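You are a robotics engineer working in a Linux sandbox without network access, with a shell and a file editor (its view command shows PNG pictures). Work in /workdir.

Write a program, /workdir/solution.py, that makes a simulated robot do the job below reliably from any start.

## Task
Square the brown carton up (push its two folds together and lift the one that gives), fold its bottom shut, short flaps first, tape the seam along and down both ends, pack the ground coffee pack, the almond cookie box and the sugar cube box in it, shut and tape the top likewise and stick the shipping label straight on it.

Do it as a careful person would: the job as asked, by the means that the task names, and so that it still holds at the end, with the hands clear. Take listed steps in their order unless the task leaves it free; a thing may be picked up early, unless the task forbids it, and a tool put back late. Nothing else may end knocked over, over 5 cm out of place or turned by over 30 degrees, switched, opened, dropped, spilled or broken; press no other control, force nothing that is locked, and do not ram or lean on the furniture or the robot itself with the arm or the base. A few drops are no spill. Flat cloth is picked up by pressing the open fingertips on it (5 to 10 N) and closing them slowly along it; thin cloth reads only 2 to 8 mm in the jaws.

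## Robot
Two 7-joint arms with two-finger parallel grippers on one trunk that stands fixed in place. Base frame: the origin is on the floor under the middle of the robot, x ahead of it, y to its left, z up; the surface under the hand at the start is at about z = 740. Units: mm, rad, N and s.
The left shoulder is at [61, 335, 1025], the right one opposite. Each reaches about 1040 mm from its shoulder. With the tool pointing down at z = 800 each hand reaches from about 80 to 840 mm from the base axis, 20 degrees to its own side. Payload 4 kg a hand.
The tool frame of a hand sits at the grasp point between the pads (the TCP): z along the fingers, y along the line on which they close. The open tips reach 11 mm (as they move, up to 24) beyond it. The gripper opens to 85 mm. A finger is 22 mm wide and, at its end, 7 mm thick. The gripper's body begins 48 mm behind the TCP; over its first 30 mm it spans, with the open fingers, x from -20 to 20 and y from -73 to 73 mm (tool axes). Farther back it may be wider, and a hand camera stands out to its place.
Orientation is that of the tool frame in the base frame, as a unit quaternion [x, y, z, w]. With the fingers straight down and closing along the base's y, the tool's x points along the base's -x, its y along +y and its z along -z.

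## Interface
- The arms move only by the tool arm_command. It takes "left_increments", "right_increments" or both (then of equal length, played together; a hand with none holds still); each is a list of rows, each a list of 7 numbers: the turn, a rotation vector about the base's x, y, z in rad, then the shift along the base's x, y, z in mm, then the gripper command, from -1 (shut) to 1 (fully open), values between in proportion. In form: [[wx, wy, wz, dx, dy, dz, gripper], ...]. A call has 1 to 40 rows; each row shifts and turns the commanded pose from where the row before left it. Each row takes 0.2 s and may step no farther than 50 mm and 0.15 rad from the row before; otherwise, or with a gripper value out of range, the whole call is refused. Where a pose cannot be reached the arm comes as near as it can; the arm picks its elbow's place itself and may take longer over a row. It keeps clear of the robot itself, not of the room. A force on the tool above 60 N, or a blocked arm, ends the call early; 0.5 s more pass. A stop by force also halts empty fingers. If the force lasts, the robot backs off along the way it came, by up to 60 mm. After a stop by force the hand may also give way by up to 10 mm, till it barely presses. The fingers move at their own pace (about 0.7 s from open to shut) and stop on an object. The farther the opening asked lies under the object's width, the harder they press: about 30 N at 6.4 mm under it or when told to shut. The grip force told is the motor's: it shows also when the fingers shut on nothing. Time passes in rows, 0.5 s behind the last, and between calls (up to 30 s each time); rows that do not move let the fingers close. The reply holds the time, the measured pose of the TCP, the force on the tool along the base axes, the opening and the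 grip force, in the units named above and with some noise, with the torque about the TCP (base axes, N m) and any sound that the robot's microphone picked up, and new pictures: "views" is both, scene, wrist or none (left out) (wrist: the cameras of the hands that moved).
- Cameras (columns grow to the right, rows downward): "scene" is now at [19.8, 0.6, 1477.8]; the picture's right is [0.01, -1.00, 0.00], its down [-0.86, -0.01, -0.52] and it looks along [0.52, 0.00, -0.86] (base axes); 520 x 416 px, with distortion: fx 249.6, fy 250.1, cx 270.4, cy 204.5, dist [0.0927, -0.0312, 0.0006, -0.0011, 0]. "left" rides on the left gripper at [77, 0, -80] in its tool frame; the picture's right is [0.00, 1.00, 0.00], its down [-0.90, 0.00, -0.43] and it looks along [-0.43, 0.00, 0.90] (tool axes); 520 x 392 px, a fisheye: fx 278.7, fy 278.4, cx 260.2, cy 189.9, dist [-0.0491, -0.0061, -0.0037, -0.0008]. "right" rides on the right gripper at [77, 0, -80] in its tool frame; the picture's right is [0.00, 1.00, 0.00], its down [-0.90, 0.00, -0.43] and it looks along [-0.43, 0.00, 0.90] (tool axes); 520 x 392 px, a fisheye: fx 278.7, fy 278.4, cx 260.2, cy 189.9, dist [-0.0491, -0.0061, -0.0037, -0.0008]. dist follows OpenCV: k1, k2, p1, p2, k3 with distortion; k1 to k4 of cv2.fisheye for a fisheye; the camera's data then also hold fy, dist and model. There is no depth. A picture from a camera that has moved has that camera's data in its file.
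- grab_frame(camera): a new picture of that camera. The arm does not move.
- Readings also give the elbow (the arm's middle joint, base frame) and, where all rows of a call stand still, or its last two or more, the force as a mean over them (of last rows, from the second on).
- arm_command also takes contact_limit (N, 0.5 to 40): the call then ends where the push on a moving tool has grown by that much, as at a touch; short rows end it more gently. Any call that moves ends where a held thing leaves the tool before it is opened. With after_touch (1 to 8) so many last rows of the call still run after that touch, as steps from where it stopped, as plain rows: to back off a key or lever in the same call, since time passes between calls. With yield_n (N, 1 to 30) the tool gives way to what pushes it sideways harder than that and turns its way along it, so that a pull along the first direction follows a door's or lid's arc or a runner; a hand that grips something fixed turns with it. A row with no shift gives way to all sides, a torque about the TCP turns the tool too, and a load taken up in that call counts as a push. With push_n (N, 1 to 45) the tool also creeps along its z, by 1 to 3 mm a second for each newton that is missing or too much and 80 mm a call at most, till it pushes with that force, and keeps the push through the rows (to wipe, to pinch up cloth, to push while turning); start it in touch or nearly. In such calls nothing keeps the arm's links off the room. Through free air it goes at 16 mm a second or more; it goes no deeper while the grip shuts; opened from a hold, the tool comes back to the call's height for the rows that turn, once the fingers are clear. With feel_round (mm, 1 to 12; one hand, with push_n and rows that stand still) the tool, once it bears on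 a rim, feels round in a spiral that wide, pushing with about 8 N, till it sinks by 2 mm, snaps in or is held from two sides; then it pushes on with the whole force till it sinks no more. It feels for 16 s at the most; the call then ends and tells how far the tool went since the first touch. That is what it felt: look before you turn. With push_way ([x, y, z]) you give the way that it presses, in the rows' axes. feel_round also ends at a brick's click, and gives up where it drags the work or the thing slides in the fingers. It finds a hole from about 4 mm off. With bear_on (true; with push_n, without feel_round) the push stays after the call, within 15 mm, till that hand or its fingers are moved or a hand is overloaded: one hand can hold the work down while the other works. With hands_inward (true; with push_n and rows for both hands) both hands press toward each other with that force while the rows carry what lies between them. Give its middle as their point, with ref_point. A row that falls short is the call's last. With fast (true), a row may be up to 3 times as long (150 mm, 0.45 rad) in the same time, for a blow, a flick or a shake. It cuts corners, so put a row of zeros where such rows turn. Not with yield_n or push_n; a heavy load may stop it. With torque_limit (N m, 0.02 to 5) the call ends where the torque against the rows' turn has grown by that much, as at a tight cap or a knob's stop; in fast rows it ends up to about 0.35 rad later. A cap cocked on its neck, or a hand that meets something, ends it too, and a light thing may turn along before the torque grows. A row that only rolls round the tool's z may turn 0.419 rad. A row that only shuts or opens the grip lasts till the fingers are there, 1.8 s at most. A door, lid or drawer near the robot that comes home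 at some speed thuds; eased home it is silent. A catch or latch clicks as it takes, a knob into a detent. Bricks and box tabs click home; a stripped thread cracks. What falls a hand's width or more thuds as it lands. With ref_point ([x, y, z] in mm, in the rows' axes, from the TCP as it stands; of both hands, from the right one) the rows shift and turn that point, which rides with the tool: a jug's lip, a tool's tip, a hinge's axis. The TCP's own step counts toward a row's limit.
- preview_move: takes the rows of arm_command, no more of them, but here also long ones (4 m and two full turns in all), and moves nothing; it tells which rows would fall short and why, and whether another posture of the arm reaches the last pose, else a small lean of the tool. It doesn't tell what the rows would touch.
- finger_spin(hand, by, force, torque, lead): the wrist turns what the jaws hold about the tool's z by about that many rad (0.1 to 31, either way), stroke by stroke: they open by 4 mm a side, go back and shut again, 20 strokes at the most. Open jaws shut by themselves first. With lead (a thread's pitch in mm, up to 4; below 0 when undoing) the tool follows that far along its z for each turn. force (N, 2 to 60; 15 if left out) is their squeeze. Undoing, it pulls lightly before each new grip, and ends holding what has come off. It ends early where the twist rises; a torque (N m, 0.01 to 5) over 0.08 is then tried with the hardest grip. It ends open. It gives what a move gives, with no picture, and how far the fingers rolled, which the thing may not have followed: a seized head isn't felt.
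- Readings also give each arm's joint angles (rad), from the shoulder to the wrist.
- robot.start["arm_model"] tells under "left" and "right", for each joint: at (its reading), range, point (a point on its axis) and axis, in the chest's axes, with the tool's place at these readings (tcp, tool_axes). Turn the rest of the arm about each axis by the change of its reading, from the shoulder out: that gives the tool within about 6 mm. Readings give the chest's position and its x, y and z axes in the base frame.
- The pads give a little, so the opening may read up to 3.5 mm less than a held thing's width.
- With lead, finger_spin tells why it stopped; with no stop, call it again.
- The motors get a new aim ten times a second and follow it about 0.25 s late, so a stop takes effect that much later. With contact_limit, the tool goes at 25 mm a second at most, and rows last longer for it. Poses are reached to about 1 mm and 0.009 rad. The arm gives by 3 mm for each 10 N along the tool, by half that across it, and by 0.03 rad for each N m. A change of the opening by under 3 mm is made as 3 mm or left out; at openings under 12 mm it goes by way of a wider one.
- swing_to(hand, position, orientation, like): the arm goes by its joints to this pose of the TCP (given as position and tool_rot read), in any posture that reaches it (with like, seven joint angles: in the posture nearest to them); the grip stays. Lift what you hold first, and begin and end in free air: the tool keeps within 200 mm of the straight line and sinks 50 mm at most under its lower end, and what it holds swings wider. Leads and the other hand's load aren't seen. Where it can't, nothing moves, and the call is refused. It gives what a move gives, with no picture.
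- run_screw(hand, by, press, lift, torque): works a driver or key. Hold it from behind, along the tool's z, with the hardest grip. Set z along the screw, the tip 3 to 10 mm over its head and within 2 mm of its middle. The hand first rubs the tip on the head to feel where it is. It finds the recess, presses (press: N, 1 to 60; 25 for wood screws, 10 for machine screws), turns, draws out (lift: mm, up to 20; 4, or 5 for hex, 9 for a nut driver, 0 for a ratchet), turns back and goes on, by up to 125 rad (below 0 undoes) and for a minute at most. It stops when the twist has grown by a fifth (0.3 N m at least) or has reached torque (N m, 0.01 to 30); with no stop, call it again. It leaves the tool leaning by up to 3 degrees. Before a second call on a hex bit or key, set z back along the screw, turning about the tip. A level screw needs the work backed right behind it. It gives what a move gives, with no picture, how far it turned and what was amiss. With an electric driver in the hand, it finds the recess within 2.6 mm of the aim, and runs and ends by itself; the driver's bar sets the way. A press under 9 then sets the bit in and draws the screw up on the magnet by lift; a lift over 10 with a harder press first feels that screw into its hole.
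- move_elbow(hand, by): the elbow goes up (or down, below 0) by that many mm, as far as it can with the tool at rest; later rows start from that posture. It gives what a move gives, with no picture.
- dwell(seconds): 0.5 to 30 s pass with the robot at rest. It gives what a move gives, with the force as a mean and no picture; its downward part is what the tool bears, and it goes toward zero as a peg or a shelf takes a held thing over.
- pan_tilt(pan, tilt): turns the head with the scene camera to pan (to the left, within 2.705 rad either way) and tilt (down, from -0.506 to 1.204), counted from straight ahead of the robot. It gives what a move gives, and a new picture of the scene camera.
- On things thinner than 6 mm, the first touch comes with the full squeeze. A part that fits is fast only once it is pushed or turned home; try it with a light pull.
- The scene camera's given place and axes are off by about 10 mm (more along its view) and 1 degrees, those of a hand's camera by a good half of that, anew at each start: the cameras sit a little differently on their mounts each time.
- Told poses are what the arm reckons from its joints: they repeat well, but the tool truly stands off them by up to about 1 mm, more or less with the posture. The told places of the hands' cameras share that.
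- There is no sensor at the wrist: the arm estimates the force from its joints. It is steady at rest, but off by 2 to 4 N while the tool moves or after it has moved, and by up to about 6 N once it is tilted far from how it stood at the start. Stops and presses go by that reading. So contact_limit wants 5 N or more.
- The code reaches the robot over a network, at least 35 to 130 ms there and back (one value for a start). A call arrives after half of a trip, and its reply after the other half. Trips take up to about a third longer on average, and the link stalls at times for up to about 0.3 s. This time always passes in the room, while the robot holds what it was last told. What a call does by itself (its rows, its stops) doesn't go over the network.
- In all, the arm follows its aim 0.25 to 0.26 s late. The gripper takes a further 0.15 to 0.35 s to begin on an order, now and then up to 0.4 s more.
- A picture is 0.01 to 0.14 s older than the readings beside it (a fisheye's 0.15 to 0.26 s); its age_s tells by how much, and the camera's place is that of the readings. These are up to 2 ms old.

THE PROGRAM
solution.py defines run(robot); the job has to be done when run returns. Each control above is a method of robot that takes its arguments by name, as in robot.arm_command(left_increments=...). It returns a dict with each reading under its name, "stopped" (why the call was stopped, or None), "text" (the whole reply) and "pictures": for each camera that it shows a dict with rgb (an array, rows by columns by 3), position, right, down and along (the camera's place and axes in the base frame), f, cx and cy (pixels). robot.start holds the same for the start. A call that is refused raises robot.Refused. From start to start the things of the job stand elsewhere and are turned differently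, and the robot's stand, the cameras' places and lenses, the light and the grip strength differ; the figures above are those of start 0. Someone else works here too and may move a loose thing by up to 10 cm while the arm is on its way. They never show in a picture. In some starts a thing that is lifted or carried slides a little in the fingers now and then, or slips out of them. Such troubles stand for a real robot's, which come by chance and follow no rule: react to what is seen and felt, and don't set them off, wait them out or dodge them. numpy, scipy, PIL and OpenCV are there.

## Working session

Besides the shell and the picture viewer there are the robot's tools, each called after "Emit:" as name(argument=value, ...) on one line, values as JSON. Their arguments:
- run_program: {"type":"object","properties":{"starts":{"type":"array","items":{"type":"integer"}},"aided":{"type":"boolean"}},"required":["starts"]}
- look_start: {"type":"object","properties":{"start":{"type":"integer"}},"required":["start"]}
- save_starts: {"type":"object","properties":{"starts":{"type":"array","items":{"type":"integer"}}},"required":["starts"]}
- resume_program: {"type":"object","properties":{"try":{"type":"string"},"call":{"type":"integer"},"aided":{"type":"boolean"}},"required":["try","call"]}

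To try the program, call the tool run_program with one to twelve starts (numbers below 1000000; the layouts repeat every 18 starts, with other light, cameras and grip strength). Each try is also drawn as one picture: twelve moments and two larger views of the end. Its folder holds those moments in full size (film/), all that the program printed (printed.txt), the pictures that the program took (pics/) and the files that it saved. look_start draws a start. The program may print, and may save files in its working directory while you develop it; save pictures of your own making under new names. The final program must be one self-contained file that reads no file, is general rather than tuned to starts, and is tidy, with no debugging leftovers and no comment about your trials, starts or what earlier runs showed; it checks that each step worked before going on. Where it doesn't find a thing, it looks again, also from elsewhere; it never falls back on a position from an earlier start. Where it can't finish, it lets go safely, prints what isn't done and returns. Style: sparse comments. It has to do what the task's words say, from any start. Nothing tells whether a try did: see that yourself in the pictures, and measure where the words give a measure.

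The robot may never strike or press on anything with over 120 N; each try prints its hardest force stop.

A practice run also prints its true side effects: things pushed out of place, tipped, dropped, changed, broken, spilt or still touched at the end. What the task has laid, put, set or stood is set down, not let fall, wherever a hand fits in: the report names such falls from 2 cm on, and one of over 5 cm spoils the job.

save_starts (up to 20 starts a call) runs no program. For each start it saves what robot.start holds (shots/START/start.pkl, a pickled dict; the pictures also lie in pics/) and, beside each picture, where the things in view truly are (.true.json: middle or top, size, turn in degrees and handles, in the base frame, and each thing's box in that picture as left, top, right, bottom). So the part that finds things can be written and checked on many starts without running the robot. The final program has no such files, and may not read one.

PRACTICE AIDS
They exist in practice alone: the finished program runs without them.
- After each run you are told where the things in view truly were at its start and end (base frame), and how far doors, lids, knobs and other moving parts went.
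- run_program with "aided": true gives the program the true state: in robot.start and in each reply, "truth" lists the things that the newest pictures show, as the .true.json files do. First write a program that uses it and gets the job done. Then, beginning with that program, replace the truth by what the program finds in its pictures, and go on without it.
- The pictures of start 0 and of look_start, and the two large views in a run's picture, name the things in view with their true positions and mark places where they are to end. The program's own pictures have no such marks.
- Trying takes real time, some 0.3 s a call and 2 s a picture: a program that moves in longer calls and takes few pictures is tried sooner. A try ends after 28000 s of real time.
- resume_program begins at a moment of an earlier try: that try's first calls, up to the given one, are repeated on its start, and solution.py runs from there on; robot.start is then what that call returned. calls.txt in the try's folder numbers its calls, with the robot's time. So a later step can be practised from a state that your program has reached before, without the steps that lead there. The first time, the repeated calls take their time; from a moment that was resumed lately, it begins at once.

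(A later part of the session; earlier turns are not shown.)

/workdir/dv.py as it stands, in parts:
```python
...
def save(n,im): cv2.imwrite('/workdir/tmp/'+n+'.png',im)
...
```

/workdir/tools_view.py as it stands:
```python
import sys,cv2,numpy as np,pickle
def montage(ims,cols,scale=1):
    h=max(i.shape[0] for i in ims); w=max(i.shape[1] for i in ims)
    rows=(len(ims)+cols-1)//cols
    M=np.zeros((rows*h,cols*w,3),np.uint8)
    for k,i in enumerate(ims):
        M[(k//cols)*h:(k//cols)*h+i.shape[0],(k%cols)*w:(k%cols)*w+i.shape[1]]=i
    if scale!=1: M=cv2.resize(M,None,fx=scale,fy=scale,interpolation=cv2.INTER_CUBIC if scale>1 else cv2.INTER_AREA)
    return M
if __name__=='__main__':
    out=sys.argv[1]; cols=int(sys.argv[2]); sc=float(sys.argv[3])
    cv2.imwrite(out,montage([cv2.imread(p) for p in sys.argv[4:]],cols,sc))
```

Emit:
run_program(starts=[4,22,40,58,76,94], aided=true)

```text
start 4: the program ran to its end; ended at 47 s after 33 calls; force stops 0; side effects: gp gun is still touched; picture: runs/010_start4/film.png
truly, at the start (base frame, mm): brown carton middle [401.0, -117.0, 742.0], turned -80.0 degrees; ground coffee pack middle [268.0, 71.0, 760.0], turned 168.0 degrees; brown carton inside top [357.0, -125.0, 813.0], turned -80.0 degrees; almond cookie box middle [273.0, 234.0, 759.0], turned 123.0 degrees; sugar cube box middle [446.0, 121.0, 755.0], turned -172.0 degrees; shipping label middle [545.0, 132.0, 815.0], turned -78.0 degrees; label feeder middle [575.0, 138.0, 777.0], turned -78.0 degrees; red napkin middle [553.0, 371.0, 748.0], its own corners [[522.0, 498.0, 741.0], [591.0, 316.0, 754.0], [569.0, 418.0, 755.0], [680.0, 365.0, 749.0]], 36% lying open; brown carton back wall middle [426.0, -255.0, 751.0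], turned to 178.0 degrees (shut 90.0, open 0.0); brown carton left wall middle [396.0, -87.0, 748.0], turned to 2.0 degrees (shut 90.0, open 0.0); brown carton left top flap middle [477.0, -73.0, 748.0], turned to 0.0 degrees (shut 90.0, open 0.0); brown carton back top flap middle [511.0, -239.0, 751.0], turned to 0.0 degrees (shut 90.0, open 0.0); brown carton front top flap middle [486.0, -102.0, 742.0], turned to 0.0 degrees (shut 90.0, open 0.0); brown carton left bottom flap middle [315.0, -102.0, 748.0], turned to 0.0 degrees (shut 90.0, open 0.0); brown carton back bottom flap middle [341.0, -270.0, 751.0], turned to 0.0 degrees (shut 90.0, open 0.0); brown carton front bottom flap middle [316.0, -132.0, 742.0], turned to 0.0 degrees (shut 90.0, open 0.0)
truly, at the end (base frame, mm): ground coffee pack middle [268.0, 71.0, 760.0], turned 168.0 degrees; brown carton inside top [357.0, -125.0, 813.0], turned -80.0 degrees; almond cookie box middle [273.0, 234.0, 759.0], turned 123.0 degrees; sugar cube box middle [446.0, 121.0, 755.0], turned -172.0 degrees; shipping label middle [545.0, 132.0, 815.0], turned -78.0 degrees; red tape gun middle [466.0, -219.0, 887.0], turned 180.0 degrees; brown carton left wall middle [396.0, -87.0, 748.0], turned to 2.0 degrees (shut 90.0, open 0.0); brown carton left top flap middle [477.0, -73.0, 748.0], turned to 0.0 degrees (shut 90.0, open 0.0); brown carton left bottom flap middle [315.0, -102.0, 748.0], turned to 0.0 degrees (shut 90.0, open 0.0); brown carton front bottom flap middle [316.0, -132.0, 742.0], turned to 0.1 degrees (shut 90.0, open 0.0); brown carton back wall middle [426.0, -255.0, 751.0], turned to 178.0 degrees (shut 90.0, open 0.0); brown carton back top flap middle [511.0, -239.0, 750.0], turned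 to 0.4 degrees (shut 90.0, open 0.0); brown carton back bottom flap middle [341.0, -270.0, 751.0], turned to 0.0 degrees (shut 90.0, open 0.0); label feeder middle [575.0, 138.0, 777.0], turned -78.0 degrees; carton leaflet middle [790.0, -173.0, 873.0], turned -94.0 degrees
truly, parts that move: brown carton back wall turns from 90 (shut) to 0 (open) degrees: 178 at the start, 178 to 178 on the way, 178 at the end; brown carton left wall turns from 90 (shut) to 0 (open) degrees: 2 at the start, 2 to 2 on the way, 2 at the end; brown carton left top flap turns from 90 (shut) to 0 (open) degrees: 0 at the start, 0 to 0 on the way, 0 at the end; brown carton back top flap turns from 90 (shut) to 0 (open) degrees: 0 at the start, 0 to 0.4 on the way, 0.4 at the end; brown carton front top flap turns from 90 (shut) to 0 (open) degrees: 0 at the start, 0 to 0 on the way, 0 at the end; brown carton left bottom flap turns from 90 (shut) to 0 (open) degrees: 0 at the start, 0 to 0 on the way, 0 at the end; brown carton back bottom flap turns from 90 (shut) to 0 (open) degrees: 0 at the start, 0 to 0 on the way, 0 at the end; brown carton front bottom flap turns from 90 (shut) to 0 (open) degrees: 0 at the start, 0 to 0.1 on the way, 0.1 at the end

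start 22: the program ran to its end; ended at 48 s after 33 calls; force stops 0; side effects: gp gun is still touched; picture: runs/010_start22/film.png
truly, at the start (base frame, mm): brown carton middle [401.0, -117.0, 742.0], turned -80.0 degrees; ground coffee pack middle [268.0, 71.0, 760.0], turned 168.0 degrees; brown carton inside top [357.0, -125.0, 813.0], turned -80.0 degrees; almond cookie box middle [273.0, 234.0, 759.0], turned 123.0 degrees; sugar cube box middle [446.0, 121.0, 755.0], turned -172.0 degrees; shipping label middle [545.0, 132.0, 815.0], turned -78.0 degrees; label feeder middle [574.0, 138.0, 777.0], turned -78.0 degrees; red napkin middle [552.0, 371.0, 748.0], its own corners [[522.0, 498.0, 741.0], [591.0, 316.0, 754.0], [569.0, 418.0, 755.0], [680.0, 365.0, 749.0]], 36% lying open; brown carton left wall middle [396.0, -87.0, 748.0], turned to 2.0 degrees (shut 90.0, open 0.0); brown carton left top flap middle [477.0, -73.0, 748.0], turned to 0.0 degrees (shut 90.0, open 0.0); brown carton front top flap middle [486.0, -101.0, 742.0], turned to 0.0 degrees (shut 90.0, open 0.0); brown carton back wall middle [426.0, -254.0, 751.0], turned to 178.0 degrees (shut 90.0, open 0.0); brown carton back top flap middle [511.0, -239.0, 751.0], turned to 0.0 degrees (shut 90.0, open 0.0); brown carton left bottom flap middle [315.0, -102.0, 748.0], turned to 0.0 degrees (shut 90.0, open 0.0); brown carton front bottom flap middle [316.0, -132.0, 742.0], turned to 0.0 degrees (shut 90.0, open 0.0); brown carton back bottom flap middle [341.0, -270.0, 751.0], turned to 0.0 degrees (shut 90.0, open 0.0)
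truly, at the end (base frame, mm): ground coffee pack middle [268.0, 71.0, 760.0], turned 168.0 degrees; brown carton inside top [357.0, -125.0, 813.0], turned -80.0 degrees; almond cookie box middle [273.0, 234.0, 759.0], turned 123.0 degrees; sugar cube box middle [446.0, 121.0, 755.0], turned -172.0 degrees; shipping label middle [545.0, 132.0, 815.0], turned -78.0 degrees; red tape gun middle [514.0, -221.0, 881.0], turned -179.0 degrees; brown carton left wall middle [396.0, -87.0, 748.0], turned to 2.0 degrees (shut 90.0, open 0.0); brown carton left top flap middle [477.0, -72.0, 748.0], turned to 0.0 degrees (shut 90.0, open 0.0); brown carton left bottom flap middle [315.0, -102.0, 748.0], turned to 0.0 degrees (shut 90.0, open 0.0); brown carton front bottom flap middle [316.0, -132.0, 742.0], turned to 0.1 degrees (shut 90.0, open 0.0); brown carton back wall middle [426.0, -254.0, 751.0], turned to 178.0 degrees (shut 90.0, open 0.0); brown carton back top flap middle [511.0, -239.0, 750.0], turned to 0.6 degrees (shut 90.0, open 0.0); brown carton back bottom flap middle [341.0, -270.0, 751.0], turned to 0.0 degrees (shut 90.0, open 0.0); carton leaflet middle [790.0, -172.0, 873.0], turned -94.0 degrees; label feeder middle [574.0, 138.0, 777.0], turned -78.0 degrees
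truly, parts that move: brown carton left wall turns from 90 (shut) to 0 (open) degrees: 2 at the start, 2 to 2 on the way, 2 at the end; brown carton left top flap turns from 90 (shut) to 0 (open) degrees: 0 at the start, 0 to 0 on the way, 0 at the end; brown carton front top flap turns from 90 (shut) to 0 (open) degrees: 0 at the start, 0 to 0 on the way, 0 at the end; brown carton back wall turns from 90 (shut) to 0 (open) degrees: 178 at the start, 178 to 178 on the way, 178 at the end; brown carton back top flap turns from 90 (shut) to 0 (open) degrees: 0 at the start, 0 to 0.6 on the way, 0.6 at the end; brown carton left bottom flap turns from 90 (shut) to 0 (open) degrees: 0 at the start, 0 to 0 on the way, 0 at the end; brown carton front bottom flap turns from 90 (shut) to 0 (open) degrees: 0 at the start, 0 to 0.1 on the way, 0.1 at the end; brown carton back bottom flap turns from 90 (shut) to 0 (open) degrees: 0 at the start, 0 to 0 on the way, 0 at the end

start 40: the program ran to its end; ended at 51 s after 35 calls; force stops 0; side effects: coffee carton left is still touched; gp gun is still touched; picture: runs/010_start40/film.png
truly, at the start (base frame, mm): brown carton middle [401.0, -117.0, 742.0], turned -80.0 degrees; ground coffee pack middle [268.0, 71.0, 760.0], turned 168.0 degrees; brown carton inside top [357.0, -125.0, 813.0], turned -80.0 degrees; almond cookie box middle [273.0, 234.0, 759.0], turned 123.0 degrees; sugar cube box middle [446.0, 121.0, 755.0], turned -172.0 degrees; shipping label middle [545.0, 132.0, 815.0], turned -78.0 degrees; brown carton back top flap middle [511.0, -239.0, 751.0], turned to 0.0 degrees (shut 90.0, open 0.0); brown carton back wall middle [426.0, -255.0, 751.0], turned to 178.0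 degrees (shut 90.0, open 0.0); label feeder middle [575.0, 138.0, 777.0], turned -78.0 degrees; brown carton back bottom flap middle [341.0, -270.0, 751.0], turned to 0.0 degrees (shut 90.0, open 0.0); brown carton front top flap middle [486.0, -102.0, 742.0], turned to 0.0 degrees (shut 90.0, open 0.0); red tape gun middle [461.0, -443.0, 769.0], turned 3.0 degrees; brown carton left top flap middle [477.0, -73.0, 748.0], turned to 0.0 degrees (shut 90.0, open 0.0); brown carton left wall middle [396.0, -87.0, 748.0], turned to 2.0 degrees (shut 90.0, open 0.0); brown carton front bottom flap middle [316.0, -132.0, 742.0], turned to 0.0 degrees (shut 90.0, open 0.0); brown carton left bottom flap middle [315.0, -102.0, 748.0], turned to 0.0 degrees (shut 90.0, open 0.0)
truly, at the end (base frame, mm): brown carton middle [401.0, -117.0, 742.0], turned -80.0 degrees; ground coffee pack middle [268.0, 71.0, 760.0], turned 168.0 degrees; brown carton inside top [357.0, -125.0, 813.0], turned -80.0 degrees; almond cookie box middle [273.0, 234.0, 759.0], turned 123.0 degrees; sugar cube box middle [446.0, 121.0, 755.0], turned -172.0 degrees; brown carton left wall middle [396.0, -87.0, 748.0], turned to 2.0 degrees (shut 90.0, open 0.0); red tape gun middle [466.0, -219.0, 878.0], turned -180.0 degrees; brown carton left top flap middle [477.0, -73.0, 748.0], turned to 0.0 degrees (shut 90.0, open 0.0); brown carton left bottom flap middle [315.0, -102.0, 748.0], turned to 0.0 degrees (shut 90.0, open 0.0); brown carton front top flap middle [486.0, -102.0, 742.0], turned to 0.1 degrees (shut 90.0, open 0.0); brown carton front bottom flap middle [316.0, -132.0, 742.0], turned to 0.1 degrees (shut 90.0, open 0.0); brown carton back top flap middle [511.0, -240.0, 750.0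], turned to 0.2 degrees (shut 90.0, open 0.0); brown carton back wall middle [426.0, -255.0, 751.0], turned to 178.0 degrees (shut 90.0, open 0.0); brown carton back bottom flap middle [341.0, -270.0, 751.0], turned to 0.0 degrees (shut 90.0, open 0.0); label feeder middle [575.0, 138.0, 777.0], turned -78.0 degrees; carton leaflet middle [790.0, -173.0, 873.0], turned -94.0 degrees
truly, parts that move: brown carton back top flap turns from 90 (shut) to 0 (open) degrees: 0 at the start, 0 to 0.2 on the way, 0.2 at the end; brown carton back wall turns from 90 (shut) to 0 (open) degrees: 178 at the start, 178 to 178 on the way, 178 at the end; brown carton back bottom flap turns from 90 (shut) to 0 (open) degrees: 0 at the start, 0 to 0 on the way, 0 at the end; brown carton front top flap turns from 90 (shut) to 0 (open) degrees: 0 at the start, 0 to 0.1 on the way, 0.1 at the end; brown carton left top flap turns from 90 (shut) to 0 (open) degrees: 0 at the start, 0 to 0 on the way, 0 at the end; brown carton left wall turns from 90 (shut) to 0 (open) degrees: 2 at the start, 2 to 2 on the way, 2 at the end; brown carton front bottom flap turns from 90 (shut) to 0 (open) degrees: 0 at the start, 0 to 0.1 on the way, 0.1 at the end; brown carton left bottom flap turns from 90 (shut) to 0 (open) degrees: 0 at the start, 0 to 0 on the way, 0 at the end

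start 58: the program ran to its end; ended at 39 s after 22 calls; force stops 0; side effects: none; picture: runs/010_start58/film.png
truly, at the start (base frame, mm): brown carton middle [401.0, -117.0, 742.0], turned -80.0 degrees; ground coffee pack middle [268.0, 71.0, 760.0], turned 168.0 degrees; brown carton inside top [357.0, -125.0, 813.0], turned -80.0 degrees; almond cookie box middle [273.0, 234.0, 759.0], turned 123.0 degrees; sugar cube box middle [446.0, 121.0, 755.0], turned -172.0 degrees; shipping label middle [545.0, 132.0, 815.0], turned -78.0 degrees; label feeder middle [574.0, 138.0, 777.0], turned -78.0 degrees; brown carton back top flap middle [511.0, -239.0, 751.0], turned to 0.0 degrees (shut 90.0, open 0.0); brown carton back wall middle [426.0, -254.0, 751.0], turned to 178.0 degrees (shut 90.0, open 0.0); red napkin middle [552.0, 371.0, 748.0], its own corners [[522.0, 498.0, 741.0], [591.0, 316.0, 754.0], [569.0, 418.0, 755.0], [680.0, 365.0, 749.0]], 36% lying open; brown carton back bottom flap middle [341.0, -270.0, 751.0], turned to 0.0 degrees (shut 90.0, open 0.0); brown carton front top flap middle [486.0, -101.0, 742.0], turned to 0.0 degrees (shut 90.0, open 0.0); brown carton left top flap middle [477.0, -73.0, 748.0], turned to 0.0 degrees (shut 90.0, open 0.0); red tape gun middle [461.0, -443.0, 769.0], turned 3.0 degrees; brown carton left wall middle [396.0, -87.0, 748.0], turned to 2.0 degrees (shut 90.0, open 0.0); brown carton front bottom flap middle [316.0, -132.0, 742.0], turned to 0.0 degrees (shut 90.0, open 0.0)
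truly, at the end (base frame, mm): brown carton middle [328.0, -137.0, 742.0], turned -75.0 degrees; ground coffee pack middle [268.0, 71.0, 760.0], turned 168.0 degrees; brown carton inside top [285.0, -148.0, 814.0], turned -75.0 degrees; almond cookie box middle [273.0, 234.0, 759.0], turned 123.0 degrees; sugar cube box middle [446.0, 121.0, 755.0], turned -172.0 degrees; shipping label middle [390.0, -115.0, 751.0], turned -75.0 degrees; brown carton front top flap middle [412.0, -115.0, 742.0], turned to -0.0 degrees (shut 90.0, open 0.0); brown carton left top flap middle [400.0, -87.0, 748.0], turned to 0.5 degrees (shut 90.0, open 0.0); brown carton left wall middle [320.0, -108.0, 748.0], turned to 2.0 degrees (shut 90.0, open 0.0); brown carton back top flap middle [447.0, -250.0, 751.0], turned to 0.0 degrees (shut 90.0, open 0.0); brown carton left bottom flap middle [241.0, -128.0, 748.0], turned to 0.0 degrees (shut 90.0, open 0.0); brown carton back wall middle [363.0, -272.0, 751.0], turned to 178.0 degrees (shut 90.0, open 0.0); brown carton front bottom flap middle [244.0, -159.0, 742.0], turned to 0.0 degrees (shut 90.0, open 0.0); brown carton back bottom flap middle [280.0, -294.0, 751.0], turned to 0.0 degrees (shut 90.0, open 0.0); label feeder middle [574.0, 138.0, 777.0], turned -78.0 degrees; red tape gun middle [461.0, -443.0, 769.0], turned 3.0 degrees
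truly, parts that move: brown carton back top flap turns from 90 (shut) to 0 (open) degrees: 0 at the start, 0 to 0 on the way, 0 at the end; brown carton back wall turns from 90 (shut) to 0 (open) degrees: 178 at the start, 178 to 178 on the way, 178 at the end; brown carton back bottom flap turns from 90 (shut) to 0 (open) degrees: 0 at the start, 0 to 0 on the way, 0 at the end; brown carton front top flap turns from 90 (shut) to 0 (open) degrees: 0 at the start, 0 to 0 on the way, -0 at the end; brown carton left top flap turns from 90 (shut) to 0 (open) degrees: 0 at the start, 0 to 0.6 on the way, 0.5 at the end; brown carton left wall turns from 90 (shut) to 0 (open) degrees: 2 at the start, 2 to 2 on the way, 2 at the end; brown carton front bottom flap turns from 90 (shut) to 0 (open) degrees: 0 at the start, 0 to 0 on the way, 0 at the end; brown carton left bottom flap turns from 90 (shut) to 0 (open) degrees: 0 at the start, 0 to 0 on the way, 0 at the end

start 76: the program ran to its end; ended at 94 s after 54 calls; force stops 1, the hardest at 66 N; side effects: none; picture: runs/010_start76/film.png
truly, at the start (base frame, mm): brown carton middle [401.0, -117.0, 742.0], turned -80.0 degrees; ground coffee pack middle [268.0, 71.0, 760.0], turned 168.0 degrees; brown carton inside top [357.0, -125.0, 813.0], turned -80.0 degrees; almond cookie box middle [273.0, 234.0, 759.0], turned 123.0 degrees; sugar cube box middle [446.0, 121.0, 755.0], turned -172.0 degrees; shipping label middle [545.0, 132.0, 815.0], turned -78.0 degrees; brown carton back top flap middle [511.0, -239.0, 751.0], turned to 0.0 degrees (shut 90.0, open 0.0); brown carton back wall middle [426.0, -254.0, 751.0], turned to 178.0 degrees (shut 90.0, open 0.0); brown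 carton front top flap middle [486.0, -101.0, 742.0], turned to 0.0 degrees (shut 90.0, open 0.0); label feeder middle [574.0, 138.0, 777.0], turned -78.0 degrees; brown carton left top flap middle [477.0, -73.0, 748.0], turned to 0.0 degrees (shut 90.0, open 0.0); brown carton back bottom flap middle [341.0, -270.0, 751.0], turned to 0.0 degrees (shut 90.0, open 0.0); brown carton left wall middle [396.0, -87.0, 748.0], turned to 2.0 degrees (shut 90.0, open 0.0); red tape gun middle [461.0, -443.0, 769.0], turned 3.0 degrees; brown carton front bottom flap middle [316.0, -132.0, 742.0], turned to 0.0 degrees (shut 90.0, open 0.0); red napkin middle [552.0, 371.0, 748.0], its own corners [[522.0, 498.0, 741.0], [591.0, 316.0, 754.0], [569.0, 418.0, 755.0], [680.0, 365.0, 749.0]], 36% lying open
truly, at the end (base frame, mm): brown carton middle [395.0, -66.0, 742.0], turned -77.0 degrees; ground coffee pack middle [268.0, 71.0, 760.0], turned 168.0 degrees; brown carton inside top [352.0, -75.0, 813.0], turned -77.0 degrees; almond cookie box middle [273.0, 234.0, 759.0], turned 123.0 degrees; sugar cube box middle [446.0, 121.0, 755.0], turned -172.0 degrees; shipping label middle [545.0, 132.0, 815.0], turned -78.0 degrees; brown carton back wall middle [426.0, -202.0, 751.0], turned to 178.0 degrees (shut 90.0, open 0.0); brown carton left top flap middle [469.0, -18.0, 748.0], turned to 0.0 degrees (shut 90.0, open 0.0); brown carton back top flap middle [510.0, -183.0, 751.0], turned to 0.0 degrees (shut 90.0, open 0.0); brown carton left wall middle [389.0, -36.0, 748.0], turned to 2.0 degrees (shut 90.0, open 0.0); brown carton front top flap middle [479.0, -47.0, 742.0], turned to 0.0 degrees (shut 90.0, open 0.0); brown carton back bottom flap middle [342.0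, -221.0, 751.0], turned to 0.0 degrees (shut 90.0, open 0.0); brown carton left bottom flap middle [308.0, -54.0, 748.0], turned to 0.0 degrees (shut 90.0, open 0.0); brown carton front bottom flap middle [311.0, -85.0, 742.0], turned to -0.0 degrees (shut 90.0, open 0.0); red tape gun middle [459.0, -387.0, 769.0], turned 0.0 degrees; label feeder middle [574.0, 138.0, 777.0], turned -78.0 degrees
truly, parts that move: brown carton back top flap turns from 90 (shut) to 0 (open) degrees: 0 at the start, 0 to 0 on the way, 0 at the end; brown carton back wall turns from 90 (shut) to 0 (open) degrees: 178 at the start, 178 to 178 on the way, 178 at the end; brown carton front top flap turns from 90 (shut) to 0 (open) degrees: 0 at the start, 0 to 0 on the way, 0 at the end; brown carton left top flap turns from 90 (shut) to 0 (open) degrees: 0 at the start, 0 to 0 on the way, 0 at the end; brown carton back bottom flap turns from 90 (shut) to 0 (open) degrees: 0 at the start, 0 to 0 on the way, 0 at the end; brown carton left wall turns from 90 (shut) to 0 (open) degrees: 2 at the start, 2 to 2 on the way, 2 at the end; brown carton front bottom flap turns from 90 (shut) to 0 (open) degrees: 0 at the start, 0 to 0 on the way, -0 at the end; brown carton left bottom flap turns from 90 (shut) to 0 (open) degrees: 0 at the start, 0 to 0 on the way, 0 at the end

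start 94: the program ran to its end; ended at 82 s after 46 calls; force stops 2, the hardest at 62 N; side effects: none; picture: runs/010_start94/film.png
truly, at the start (base frame, mm): brown carton middle [401.0, -117.0, 742.0], turned -80.0 degrees; ground coffee pack middle [268.0, 71.0, 760.0], turned 168.0 degrees; brown carton inside top [357.0, -125.0, 813.0], turned -80.0 degrees; almond cookie box middle [273.0, 234.0, 759.0], turned 123.0 degrees; sugar cube box middle [446.0, 121.0, 755.0], turned -172.0 degrees; shipping label middle [545.0, 132.0, 815.0], turned -78.0 degrees; brown carton back top flap middle [511.0, -239.0, 751.0], turned to 0.0 degrees (shut 90.0, open 0.0); brown carton back wall middle [426.0, -255.0, 751.0], turned to 178.0 degrees (shut 90.0, open 0.0); brown carton front top flap middle [486.0, -102.0, 742.0], turned to 0.0 degrees (shut 90.0, open 0.0); brown carton left top flap middle [477.0, -73.0, 748.0], turned to 0.0 degrees (shut 90.0, open 0.0); label feeder middle [575.0, 138.0, 777.0], turned -78.0 degrees; brown carton left wall middle [396.0, -87.0, 748.0], turned to 2.0 degrees (shut 90.0, open 0.0); brown carton back bottom flap middle [341.0, -270.0, 751.0], turned to 0.0 degrees (shut 90.0, open 0.0); red napkin middle [553.0, 371.0, 748.0], its own corners [[522.0, 498.0, 741.0], [591.0, 316.0, 754.0], [569.0, 418.0, 755.0], [680.0, 365.0, 749.0]], 36% lying open; brown carton front bottom flap middle [316.0, -132.0, 742.0], turned to 0.0 degrees (shut 90.0, open 0.0); red tape gun middle [461.0, -443.0, 769.0], turned 3.0 degrees
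truly, at the end (base frame, mm): brown carton middle [398.0, -68.0, 742.0], turned -79.0 degrees; ground coffee pack middle [268.0, 71.0, 760.0], turned 168.0 degrees; brown carton inside top [354.0, -76.0, 813.0], turned -79.0 degrees; almond cookie box middle [273.0, 234.0, 759.0], turned 123.0 degrees; sugar cube box middle [446.0, 121.0, 755.0], turned -172.0 degrees; shipping label middle [545.0, 132.0, 815.0], turned -78.0 degrees; brown carton back wall middle [425.0, -205.0, 751.0], turned to 178.0 degrees (shut 90.0, open 0.0); brown carton left top flap middle [473.0, -22.0, 748.0], turned to 0.0 degrees (shut 90.0, open 0.0); brown carton back top flap middle [510.0, -189.0, 751.0], turned to 0.0 degrees (shut 90.0, open 0.0); brown carton left wall middle [393.0, -38.0, 748.0], turned to 2.0 degrees (shut 90.0, open 0.0); brown carton front top flap middle [483.0, -51.0, 742.0], turned to 0.0 degrees (shut 90.0, open 0.0); brown carton back bottom flap middle [340.0, -221.0, 751.0], turned to 0.0 degrees (shut 90.0, open 0.0); brown carton left bottom flap middle [312.0, -54.0, 748.0], turned to 0.0 degrees (shut 90.0, open 0.0); brown carton front bottom flap middle [314.0, -84.0, 742.0], turned to 0.1 degrees (shut 90.0, open 0.0); red tape gun middle [461.0, -398.0, 769.0], turned 2.0 degrees; label feeder middle [575.0, 138.0, 777.0], turned -78.0 degrees
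truly, parts that move: brown carton back top flap turns from 90 (shut) to 0 (open) degrees: 0 at the start, 0 to 0 on the way, 0 at the end; brown carton back wall turns from 90 (shut) to 0 (open) degrees: 178 at the start, 178 to 178 on the way, 178 at the end; brown carton front top flap turns from 90 (shut) to 0 (open) degrees: 0 at the start, 0 to 0 on the way, 0 at the end; brown carton left top flap turns from 90 (shut) to 0 (open) degrees: 0 at the start, 0 to 0 on the way, 0 at the end; brown carton left wall turns from 90 (shut) to 0 (open) degrees: 2 at the start, 2 to 2 on the way, 2 at the end; brown carton back bottom flap turns from 90 (shut) to 0 (open) degrees: 0 at the start, 0 to 0 on the way, 0 at the end; brown carton front bottom flap turns from 90 (shut) to 0 (open) degrees: 0 at the start, 0 to 0.1 on the way, 0.1 at the end; brown carton left bottom flap turns from 90 (shut) to 0 (open) degrees: 0 at the start, 0 to 0 on the way, 0 at the end
```

```bash
cd /workdir; head -8 runs/010_start76/log.txt | cut -c1-230; for s in 4 22 40; do echo == $s; grep -v "^        q" runs/010_start$s/log.txt | sed -e 's/|l [^|]*//' | cut -c1-130; done; grep -A1 gripped runs/010_start{4,22,40}/log.txt | grep " q " | awk '{print $NF}'
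```

```text
down t=6.3 |l 380,-2,763 F-0.5,-0.6,-0.4 w50 |r 447,-370,789 F-10.2,10.4,56.4 w0
        q 0.93,0.75,0.19,1.81,-0.23,0.60,0.80 e237,102,1331 g0 | 0.11,1.00,0.94,1.83,-1.09,1.48,1.55 e416,-299,1247 g16
opened t=7.2 STOP:stopped in row 2 (right hand): the force on the tool passed its limit  |l 381,-2,762 F-1.4,0.2,-0.4 w50 |r 448,-371,790 F-1.2,0.4,8.5 w0
        q 0.93,0.75,0.19,1.81,-0.23,0.60,0.80 e237,103,1331 g0 | 0.12,0.99,0.95,1.84,-1.09,1.46,1.55 e413,-295,1251 g0
   T  c=401,-117,742 yaw=-80.0 tilt=0 bb=0 bt=0 bw=178 fb=0 ft=0 lb=0 lt=0 lw=2
moved t=12.6 |l 450,88,914 F-0.5,0.4,-0.7 w50 |r 452,-212,771 F-0.5,-9.8,17.3 w0
        q 0.67,0.48,0.17,1.68,-0.10,0.99,1.11 e217,211,1397 g0 | 0.40,0.97,0.85,2.05,-1.38,1.34,1.35 e384,-200,1260 g0
   T  c=396,-61,745 yaw=-77.0 tilt=2 bb=0 bt=0 bw=178 fb=-0 ft=0 lb=0 lt=0 lw=2
== 4
home t=4.6 |r 450,-380,1000 F0.4,-0.7,0.8 w85
over gun t=6.8 |r 418,-462,794 F0.1,1.1,0.4 w50
at gun t=8.5 |r 419,-462,770 F-0.1,-0.5,0.9 w50
gripped t=10.9 |r 418,-461,771 F0.0,-0.6,1.0 w22
   gun tau -0.3 grip at [-44. -17.   2.] tilt 0 d [ 94. -17.  -1.]
lifted t=14.0 |r 419,-463,920 F0.5,0.0,-3.4 w22
   gun tau 1.1 grip at [-44. -17.   2.] tilt 1 d [ 93. -16.   2.]
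up t=22.2 |r 480,-221,1032 F2.5,0.0,-3.8 w22
   gun tau 1.0 grip at [-44. -17.   1.] tilt 90 d [ 94. -16.   2.]
over t=24.3 |r 481,-221,964 F2.5,-0.4,-3.9 w22
touch t=26.1 STOP:stopped in row 6 (right hand): the force on the tool changed by as muc |r 481,-221,953 F1.3,-0.4,-2.4 w22
press t=28.1 |r 480,-221,952 F1.2,-1.1,3.6 w22
lay t=30.8 |r 431,-221,952 F1.8,-0.5,4.6 w22
lay t=33.0 |r 390,-221,953 F2.3,-0.7,4.8 w22
   gun tau 0.9 grip at [-44. -17.   2.] tilt 90 d [ 93. -16.   1.]
roller [ 389.74280058 -219.01223537  764.58635264]
raised t=35.8 |r 365,-221,980 F2.0,0.2,-4.3 w22
tilt 20 t=38.2 |r 449,-221,957 F1.2,-1.1,-3.5 w22
tilt 45 t=40.5 |r 503,-220,911 F1.9,-0.6,-4.1 w22
tilt 65 t=42.5 |r 524,-220,866 F1.7,0.1,-4.7 w22
pull t=44.8 |r 499,-221,881 F0.5,0.2,-4.0 w22
   gun tau 0.8 grip at [-44. -17.   2.] tilt 90 d [ 94. -17.   1.]
up t=46.8 |r 499,-221,921 F1.1,-0.0,-4.2 w22
== 22
home t=5.0 |r 450,-380,1000 F-0.4,-0.1,1.8 w85
over gun t=7.2 |r 418,-463,794 F-0.2,-0.4,1.5 w50
at gun t=9.1 |r 419,-462,770 F-0.4,-1.0,2.7 w50
gripped t=11.6 |r 419,-462,770 F0.1,-0.9,2.7 w22
   gun tau 0.1 grip at [-43. -17.   1.] tilt 0 d [ 93. -16.   0.]
lifted t=15.1 |r 418,-463,920 F-2.6,0.8,-2.8 w22
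   gun tau 35.8 grip at [-55. -17.  -6.] tilt 36 d [ 76. -17.  55.]
up t=23.3 |r 515,-213,1041 F-1.5,-0.5,-1.0 w22
   gun tau 35.1 grip at [-54. -17.  -5.] tilt 90 d [ 76. -17.  54.]
over t=25.5 |r 513,-214,971 F1.1,1.1,-2.2 w22
touch t=27.5 STOP:stopped in row 7 (right hand): the force on the tool changed by as muc |r 513,-215,960 F1.7,0.9,-1.8 w22
press t=29.5 |r 514,-215,959 F2.3,0.4,6.6 w22
lay t=32.3 |r 464,-215,960 F1.5,2.8,6.4 w22
lay t=34.7 |r 423,-215,960 F2.2,1.9,8.1 w22
   gun tau 35.5 grip at [-55. -17.  -5.] tilt 90 d [ 76. -18.  54.]
roller [ 390.2        -219.99190571  764.11966193]
tilt 15 t=37.1 |r 472,-215,943 F-1.3,1.8,4.6 w22
tilt 35 t=39.5 |r 530,-214,905 F-0.6,1.1,1.8 w22
tilt 50 t=41.5 |r 561,-215,889 F-1.5,0.5,-1.9 w22
tilt 65 t=43.6 |r 582,-215,866 F1.6,1.6,6.1 w22
pull t=46.0 |r 557,-214,880 F3.2,1.9,-2.6 w22
   gun tau 34.9 grip at [-56. -17.  -6.] tilt 89 d [ 77. -16.  53.]
up t=48.1 |r 557,-214,920 F0.8,0.4,-1.2 w22
== 40
home t=4.6 |r 450,-380,1000 F-0.9,-0.4,-1.1 w85
over gun t=6.9 |r 418,-463,795 F-0.6,-0.8,-0.4 w50
at gun t=8.9 |r 419,-462,770 F-0.5,-0.8,-0.9 w50
gripped t=11.5 |r 419,-462,770 F-0.6,-1.3,-0.8 w22
   gun tau 14.7 grip at [-43. -17.   1.] tilt 0 d [ 90. -17.  24.]
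lifted t=14.6 |r 418,-462,920 F0.2,-0.1,-5.6 w22
   gun tau 15.5 grip at [-43. -16.   1.] tilt 1 d [ 90. -17.  25.]
up t=23.4 |r 575,-222,1006 F-0.6,-1.6,-1.9 w22
   gun tau 25.7 grip at [-48. -18.  -1.] tilt 100 d [ 85. -17.  41.]
over t=25.4 |r 575,-218,941 F0.0,-2.1,-1.7 w22
hold t=27.5 STOP:stopped in row 7 (left hand): the force on the tool changed by as much |r 575,-218,941 F0.0,-2.1,-2.1 w22
touch t=30.3 STOP:stopped in row 7 (right hand): the force on the tool changed by as muc |r 576,-217,928 F-0.1,-1.0,-1.0 w22
press t=32.3 |r 575,-218,924 F1.3,-1.6,8.4 w22
lay t=35.0 |r 525,-217,921 F0.8,-1.1,11.7 w23
lay t=37.3 |r 485,-217,920 F1.7,-1.6,10.9 w23
   gun tau 25.1 grip at [-47. -15.  -2.] tilt 90 d [ 86. -13.  40.]
roller [ 389.38547756 -219.00070281  754.63629932]
raised t=40.2 |r 460,-218,945 F0.6,-1.5,-2.3 w22
tilt 20 t=41.7 |r 451,-216,950 F0.9,-2.4,-1.6 w22
tilt 45 t=44.0 |r 505,-218,902 F0.0,-2.0,-1.5 w22
tilt 65 t=46.1 |r 527,-216,864 F2.8,-2.3,11.8 w22
pull t=48.4 |r 501,-216,873 F-0.3,-1.9,-0.4 w22
   gun tau 24.5 grip at [-47. -17.  -2.] tilt 90 d [ 85. -16.  39.]
up t=50.4 |r 502,-217,913 F-0.5,-2.5,-1.1 w22
g36
g19
g42
```

```bash
cd /workdir; python - <<'E'
from dv import *
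import glob
fs=sorted(glob.glob('runs/010_start22/pics/*left.png'))[1:]
print(fs)
save('a',montage([cv2.convertScaleAbs(cv2.imread(f)[::-1,::-1],alpha=1.2) for f in fs[1:]],3))
E
```

```text
['runs/010_start22/pics/015_left.png', 'runs/010_start22/pics/018_left.png', 'runs/010_start22/pics/021_left.png', 'runs/010_start22/pics/023_left.png', 'runs/010_start22/pics/026_left.png', 'runs/010_start22/pics/028_left.png', 'runs/010_start22/pics/031_left.png', 'runs/010_start22/pics/033_left.png', 'runs/010_start22/pics/035_left.png', 'runs/010_start22/pics/038_left.png']
```

View /workdir/tmp/a.png

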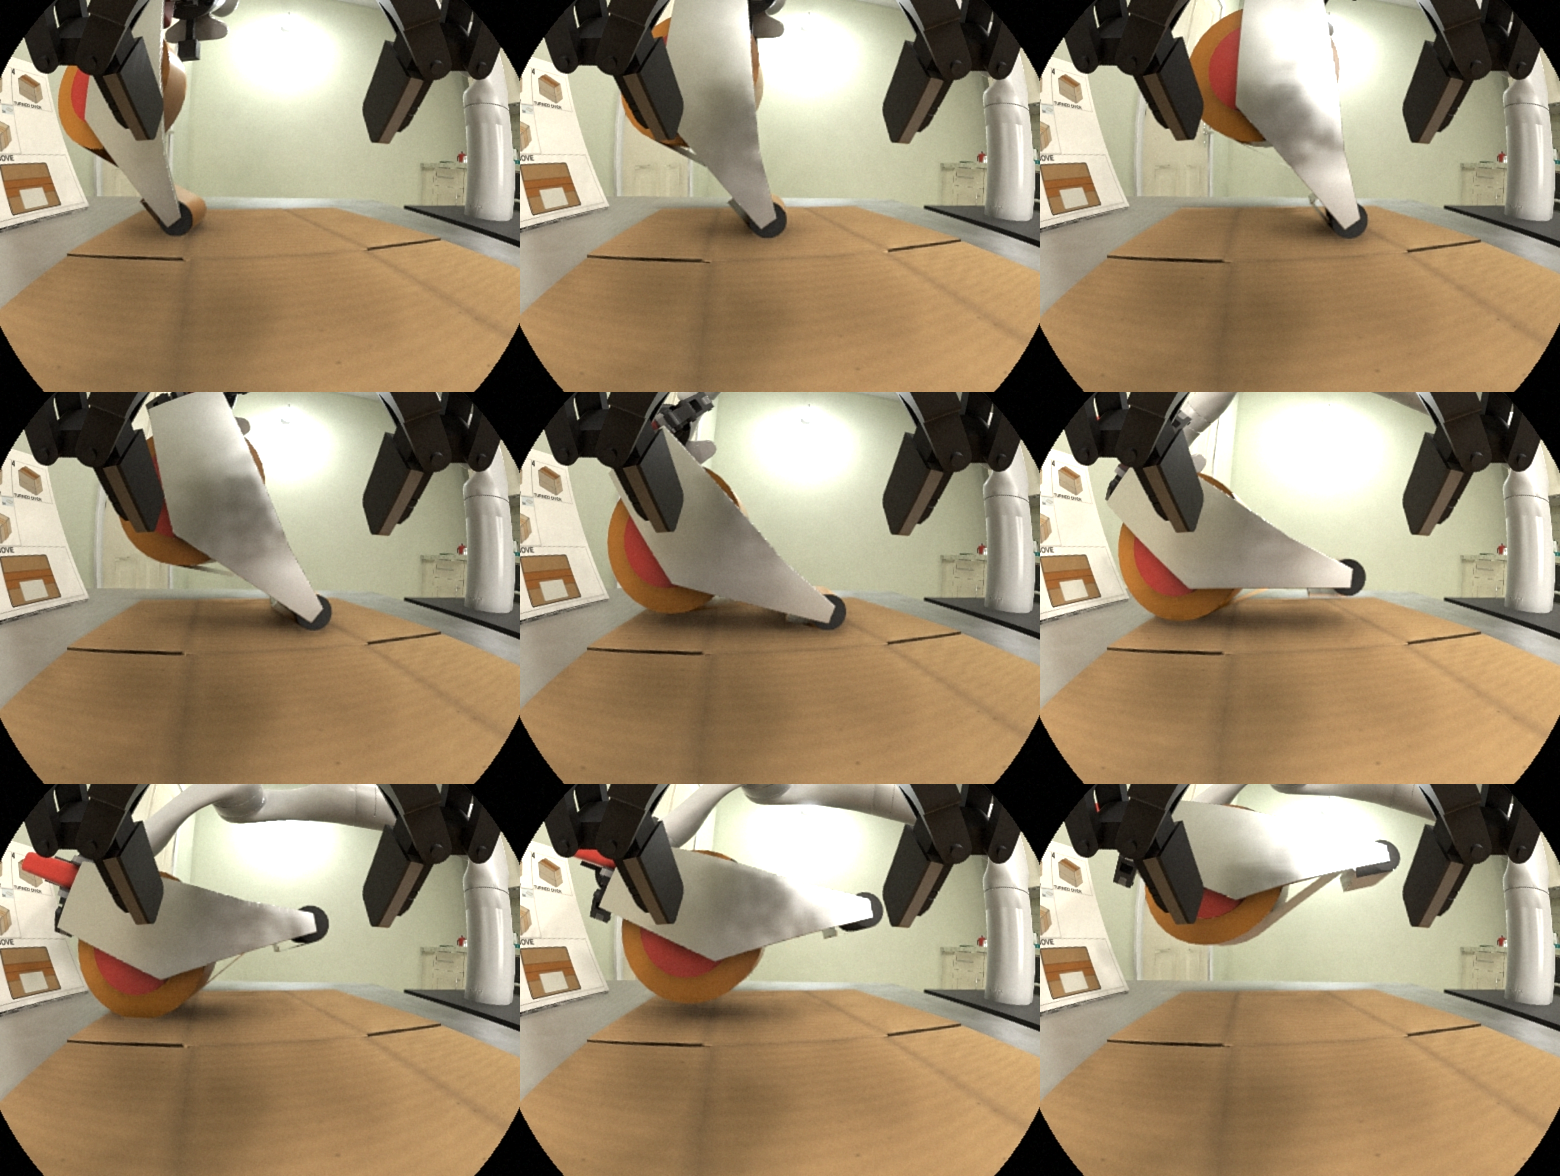

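```bash
cd /workdir; python - <<'E'
from dv import *
import glob
fs=sorted(glob.glob('runs/010_start4/pics/*left.png'))[1:]
a=[cv2.convertScaleAbs(cv2.imread(f)[::-1,::-1],alpha=1.2) for f in (fs[3],fs[4],fs[-1])]
fs=sorted(glob.glob('runs/010_start40/pics/*left.png'))[1:]
a+=[cv2.imread(f) for f in (fs[3],fs[4],fs[-1])]
fs=sorted(glob.glob('runs/010_start58/pics/*right.png'))[1:]
print(fs)
a+=[cv2.imread(f) for f in fs[2:8]]
save('a',montage(a,3,0.85))
E
grep -v "^        q" runs/010_start58/log.txt | cut -c1-150
```

```text
['runs/010_start58/pics/009_right.png', 'runs/010_start58/pics/012_right.png', 'runs/010_start58/pics/015_right.png', 'runs/010_start58/pics/018_right.png', 'runs/010_start58/pics/020_right.png', 'runs/010_start58/pics/022_right.png', 'runs/010_start58/pics/025_right.png', 'runs/010_start58/pics/027_right.png']
pre t=10.1 |l 469,188,813 F-2.1,-3.1,0.7 w30 |r 479,-250,949 F1.3,-1.0,-0.6 w0
at t=12.2 |l 490,155,816 F-2.4,-1.5,0.5 w30 |r 479,-250,949 F1.3,-1.0,-0.6 w0
shut t=14.6 |l 489,155,816 F-2.5,-1.8,-0.1 w0 |r 479,-250,949 F1.3,-1.0,-0.6 w0
lift t=16.9 |l 489,155,866 F-3.0,-3.1,-2.0 w0 |r 479,-250,949 F1.4,-1.0,-0.7 w0
{'name': 'shipping label', 'centre': [544.0, 132.0, 858.0], 'size': [58.0, 100.0, 0.0], 'yaw': -78.0, 'tilt': 12, 'foot_top_z': [849.0, 867.0]}
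carry t=20.4 |l 416,-82,805 F-0.9,-2.9,0.5 w0 |r 500,-109,842 F1.4,0.3,-1.4 w30
down t=22.3 |l 414,-83,776 F-1.2,-2.8,1.7 w0 |r 500,-109,842 F1.2,-0.1,-1.2 w30
pressed t=26.3 STOP:stopped in row 6 (right hand): the force on the tool changed by as muc |l 414,-83,776 F-1.0,-3.0,1.8 w0 |r 500,-108,777 F0.6,-1.0,
open t=28.4 |l 414,-83,776 F-0.7,-2.8,1.9 w16 |r 500,-108,777 F0.5,-0.2,-0.1 w0
back t=30.1 |l 399,-86,776 F0.1,-2.7,0.4 w16 |r 500,-108,777 F0.1,-0.1,-0.2 w0
back t=32.2 |l 375,-91,776 F-0.2,-2.8,0.5 w16 |r 500,-108,777 F0.3,-0.1,-0.2 w0
away t=34.0 |l 357,-58,838 F-1.5,-3.5,-0.4 w16 |r 500,-108,777 F0.3,-0.1,-0.1 w0
      >> left hand out of reach, approached as far as the arm can: row 5 (row 5: joint 4, 5 at its end (1 is at the shoulder); short by 10.0 mm and 0.
{'name': 'shipping label', 'centre': [453.0, -100.0, 751.0], 'size': [58.0, 100.0, 0.0], 'yaw': -76.0, 'tilt': 2, 'foot_top_z': [749.0, 752.0]}
wiped t=36.7 |l 357,-57,838 F-1.6,-3.4,-0.4 w16 |r 438,-121,777 F4.1,0.1,6.8 w0
off t=38.9 |l 357,-57,838 F-1.6,-3.4,-0.3 w16 |r 435,-151,833 F0.8,-0.9,-0.8 w85
{'name': 'shipping label', 'centre': [390.0, -115.0, 751.0], 'size': [58.0, 100.0, 0.0], 'yaw': -75.0, 'tilt': 2, 'foot_top_z': [749.0, 752.0]}
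```

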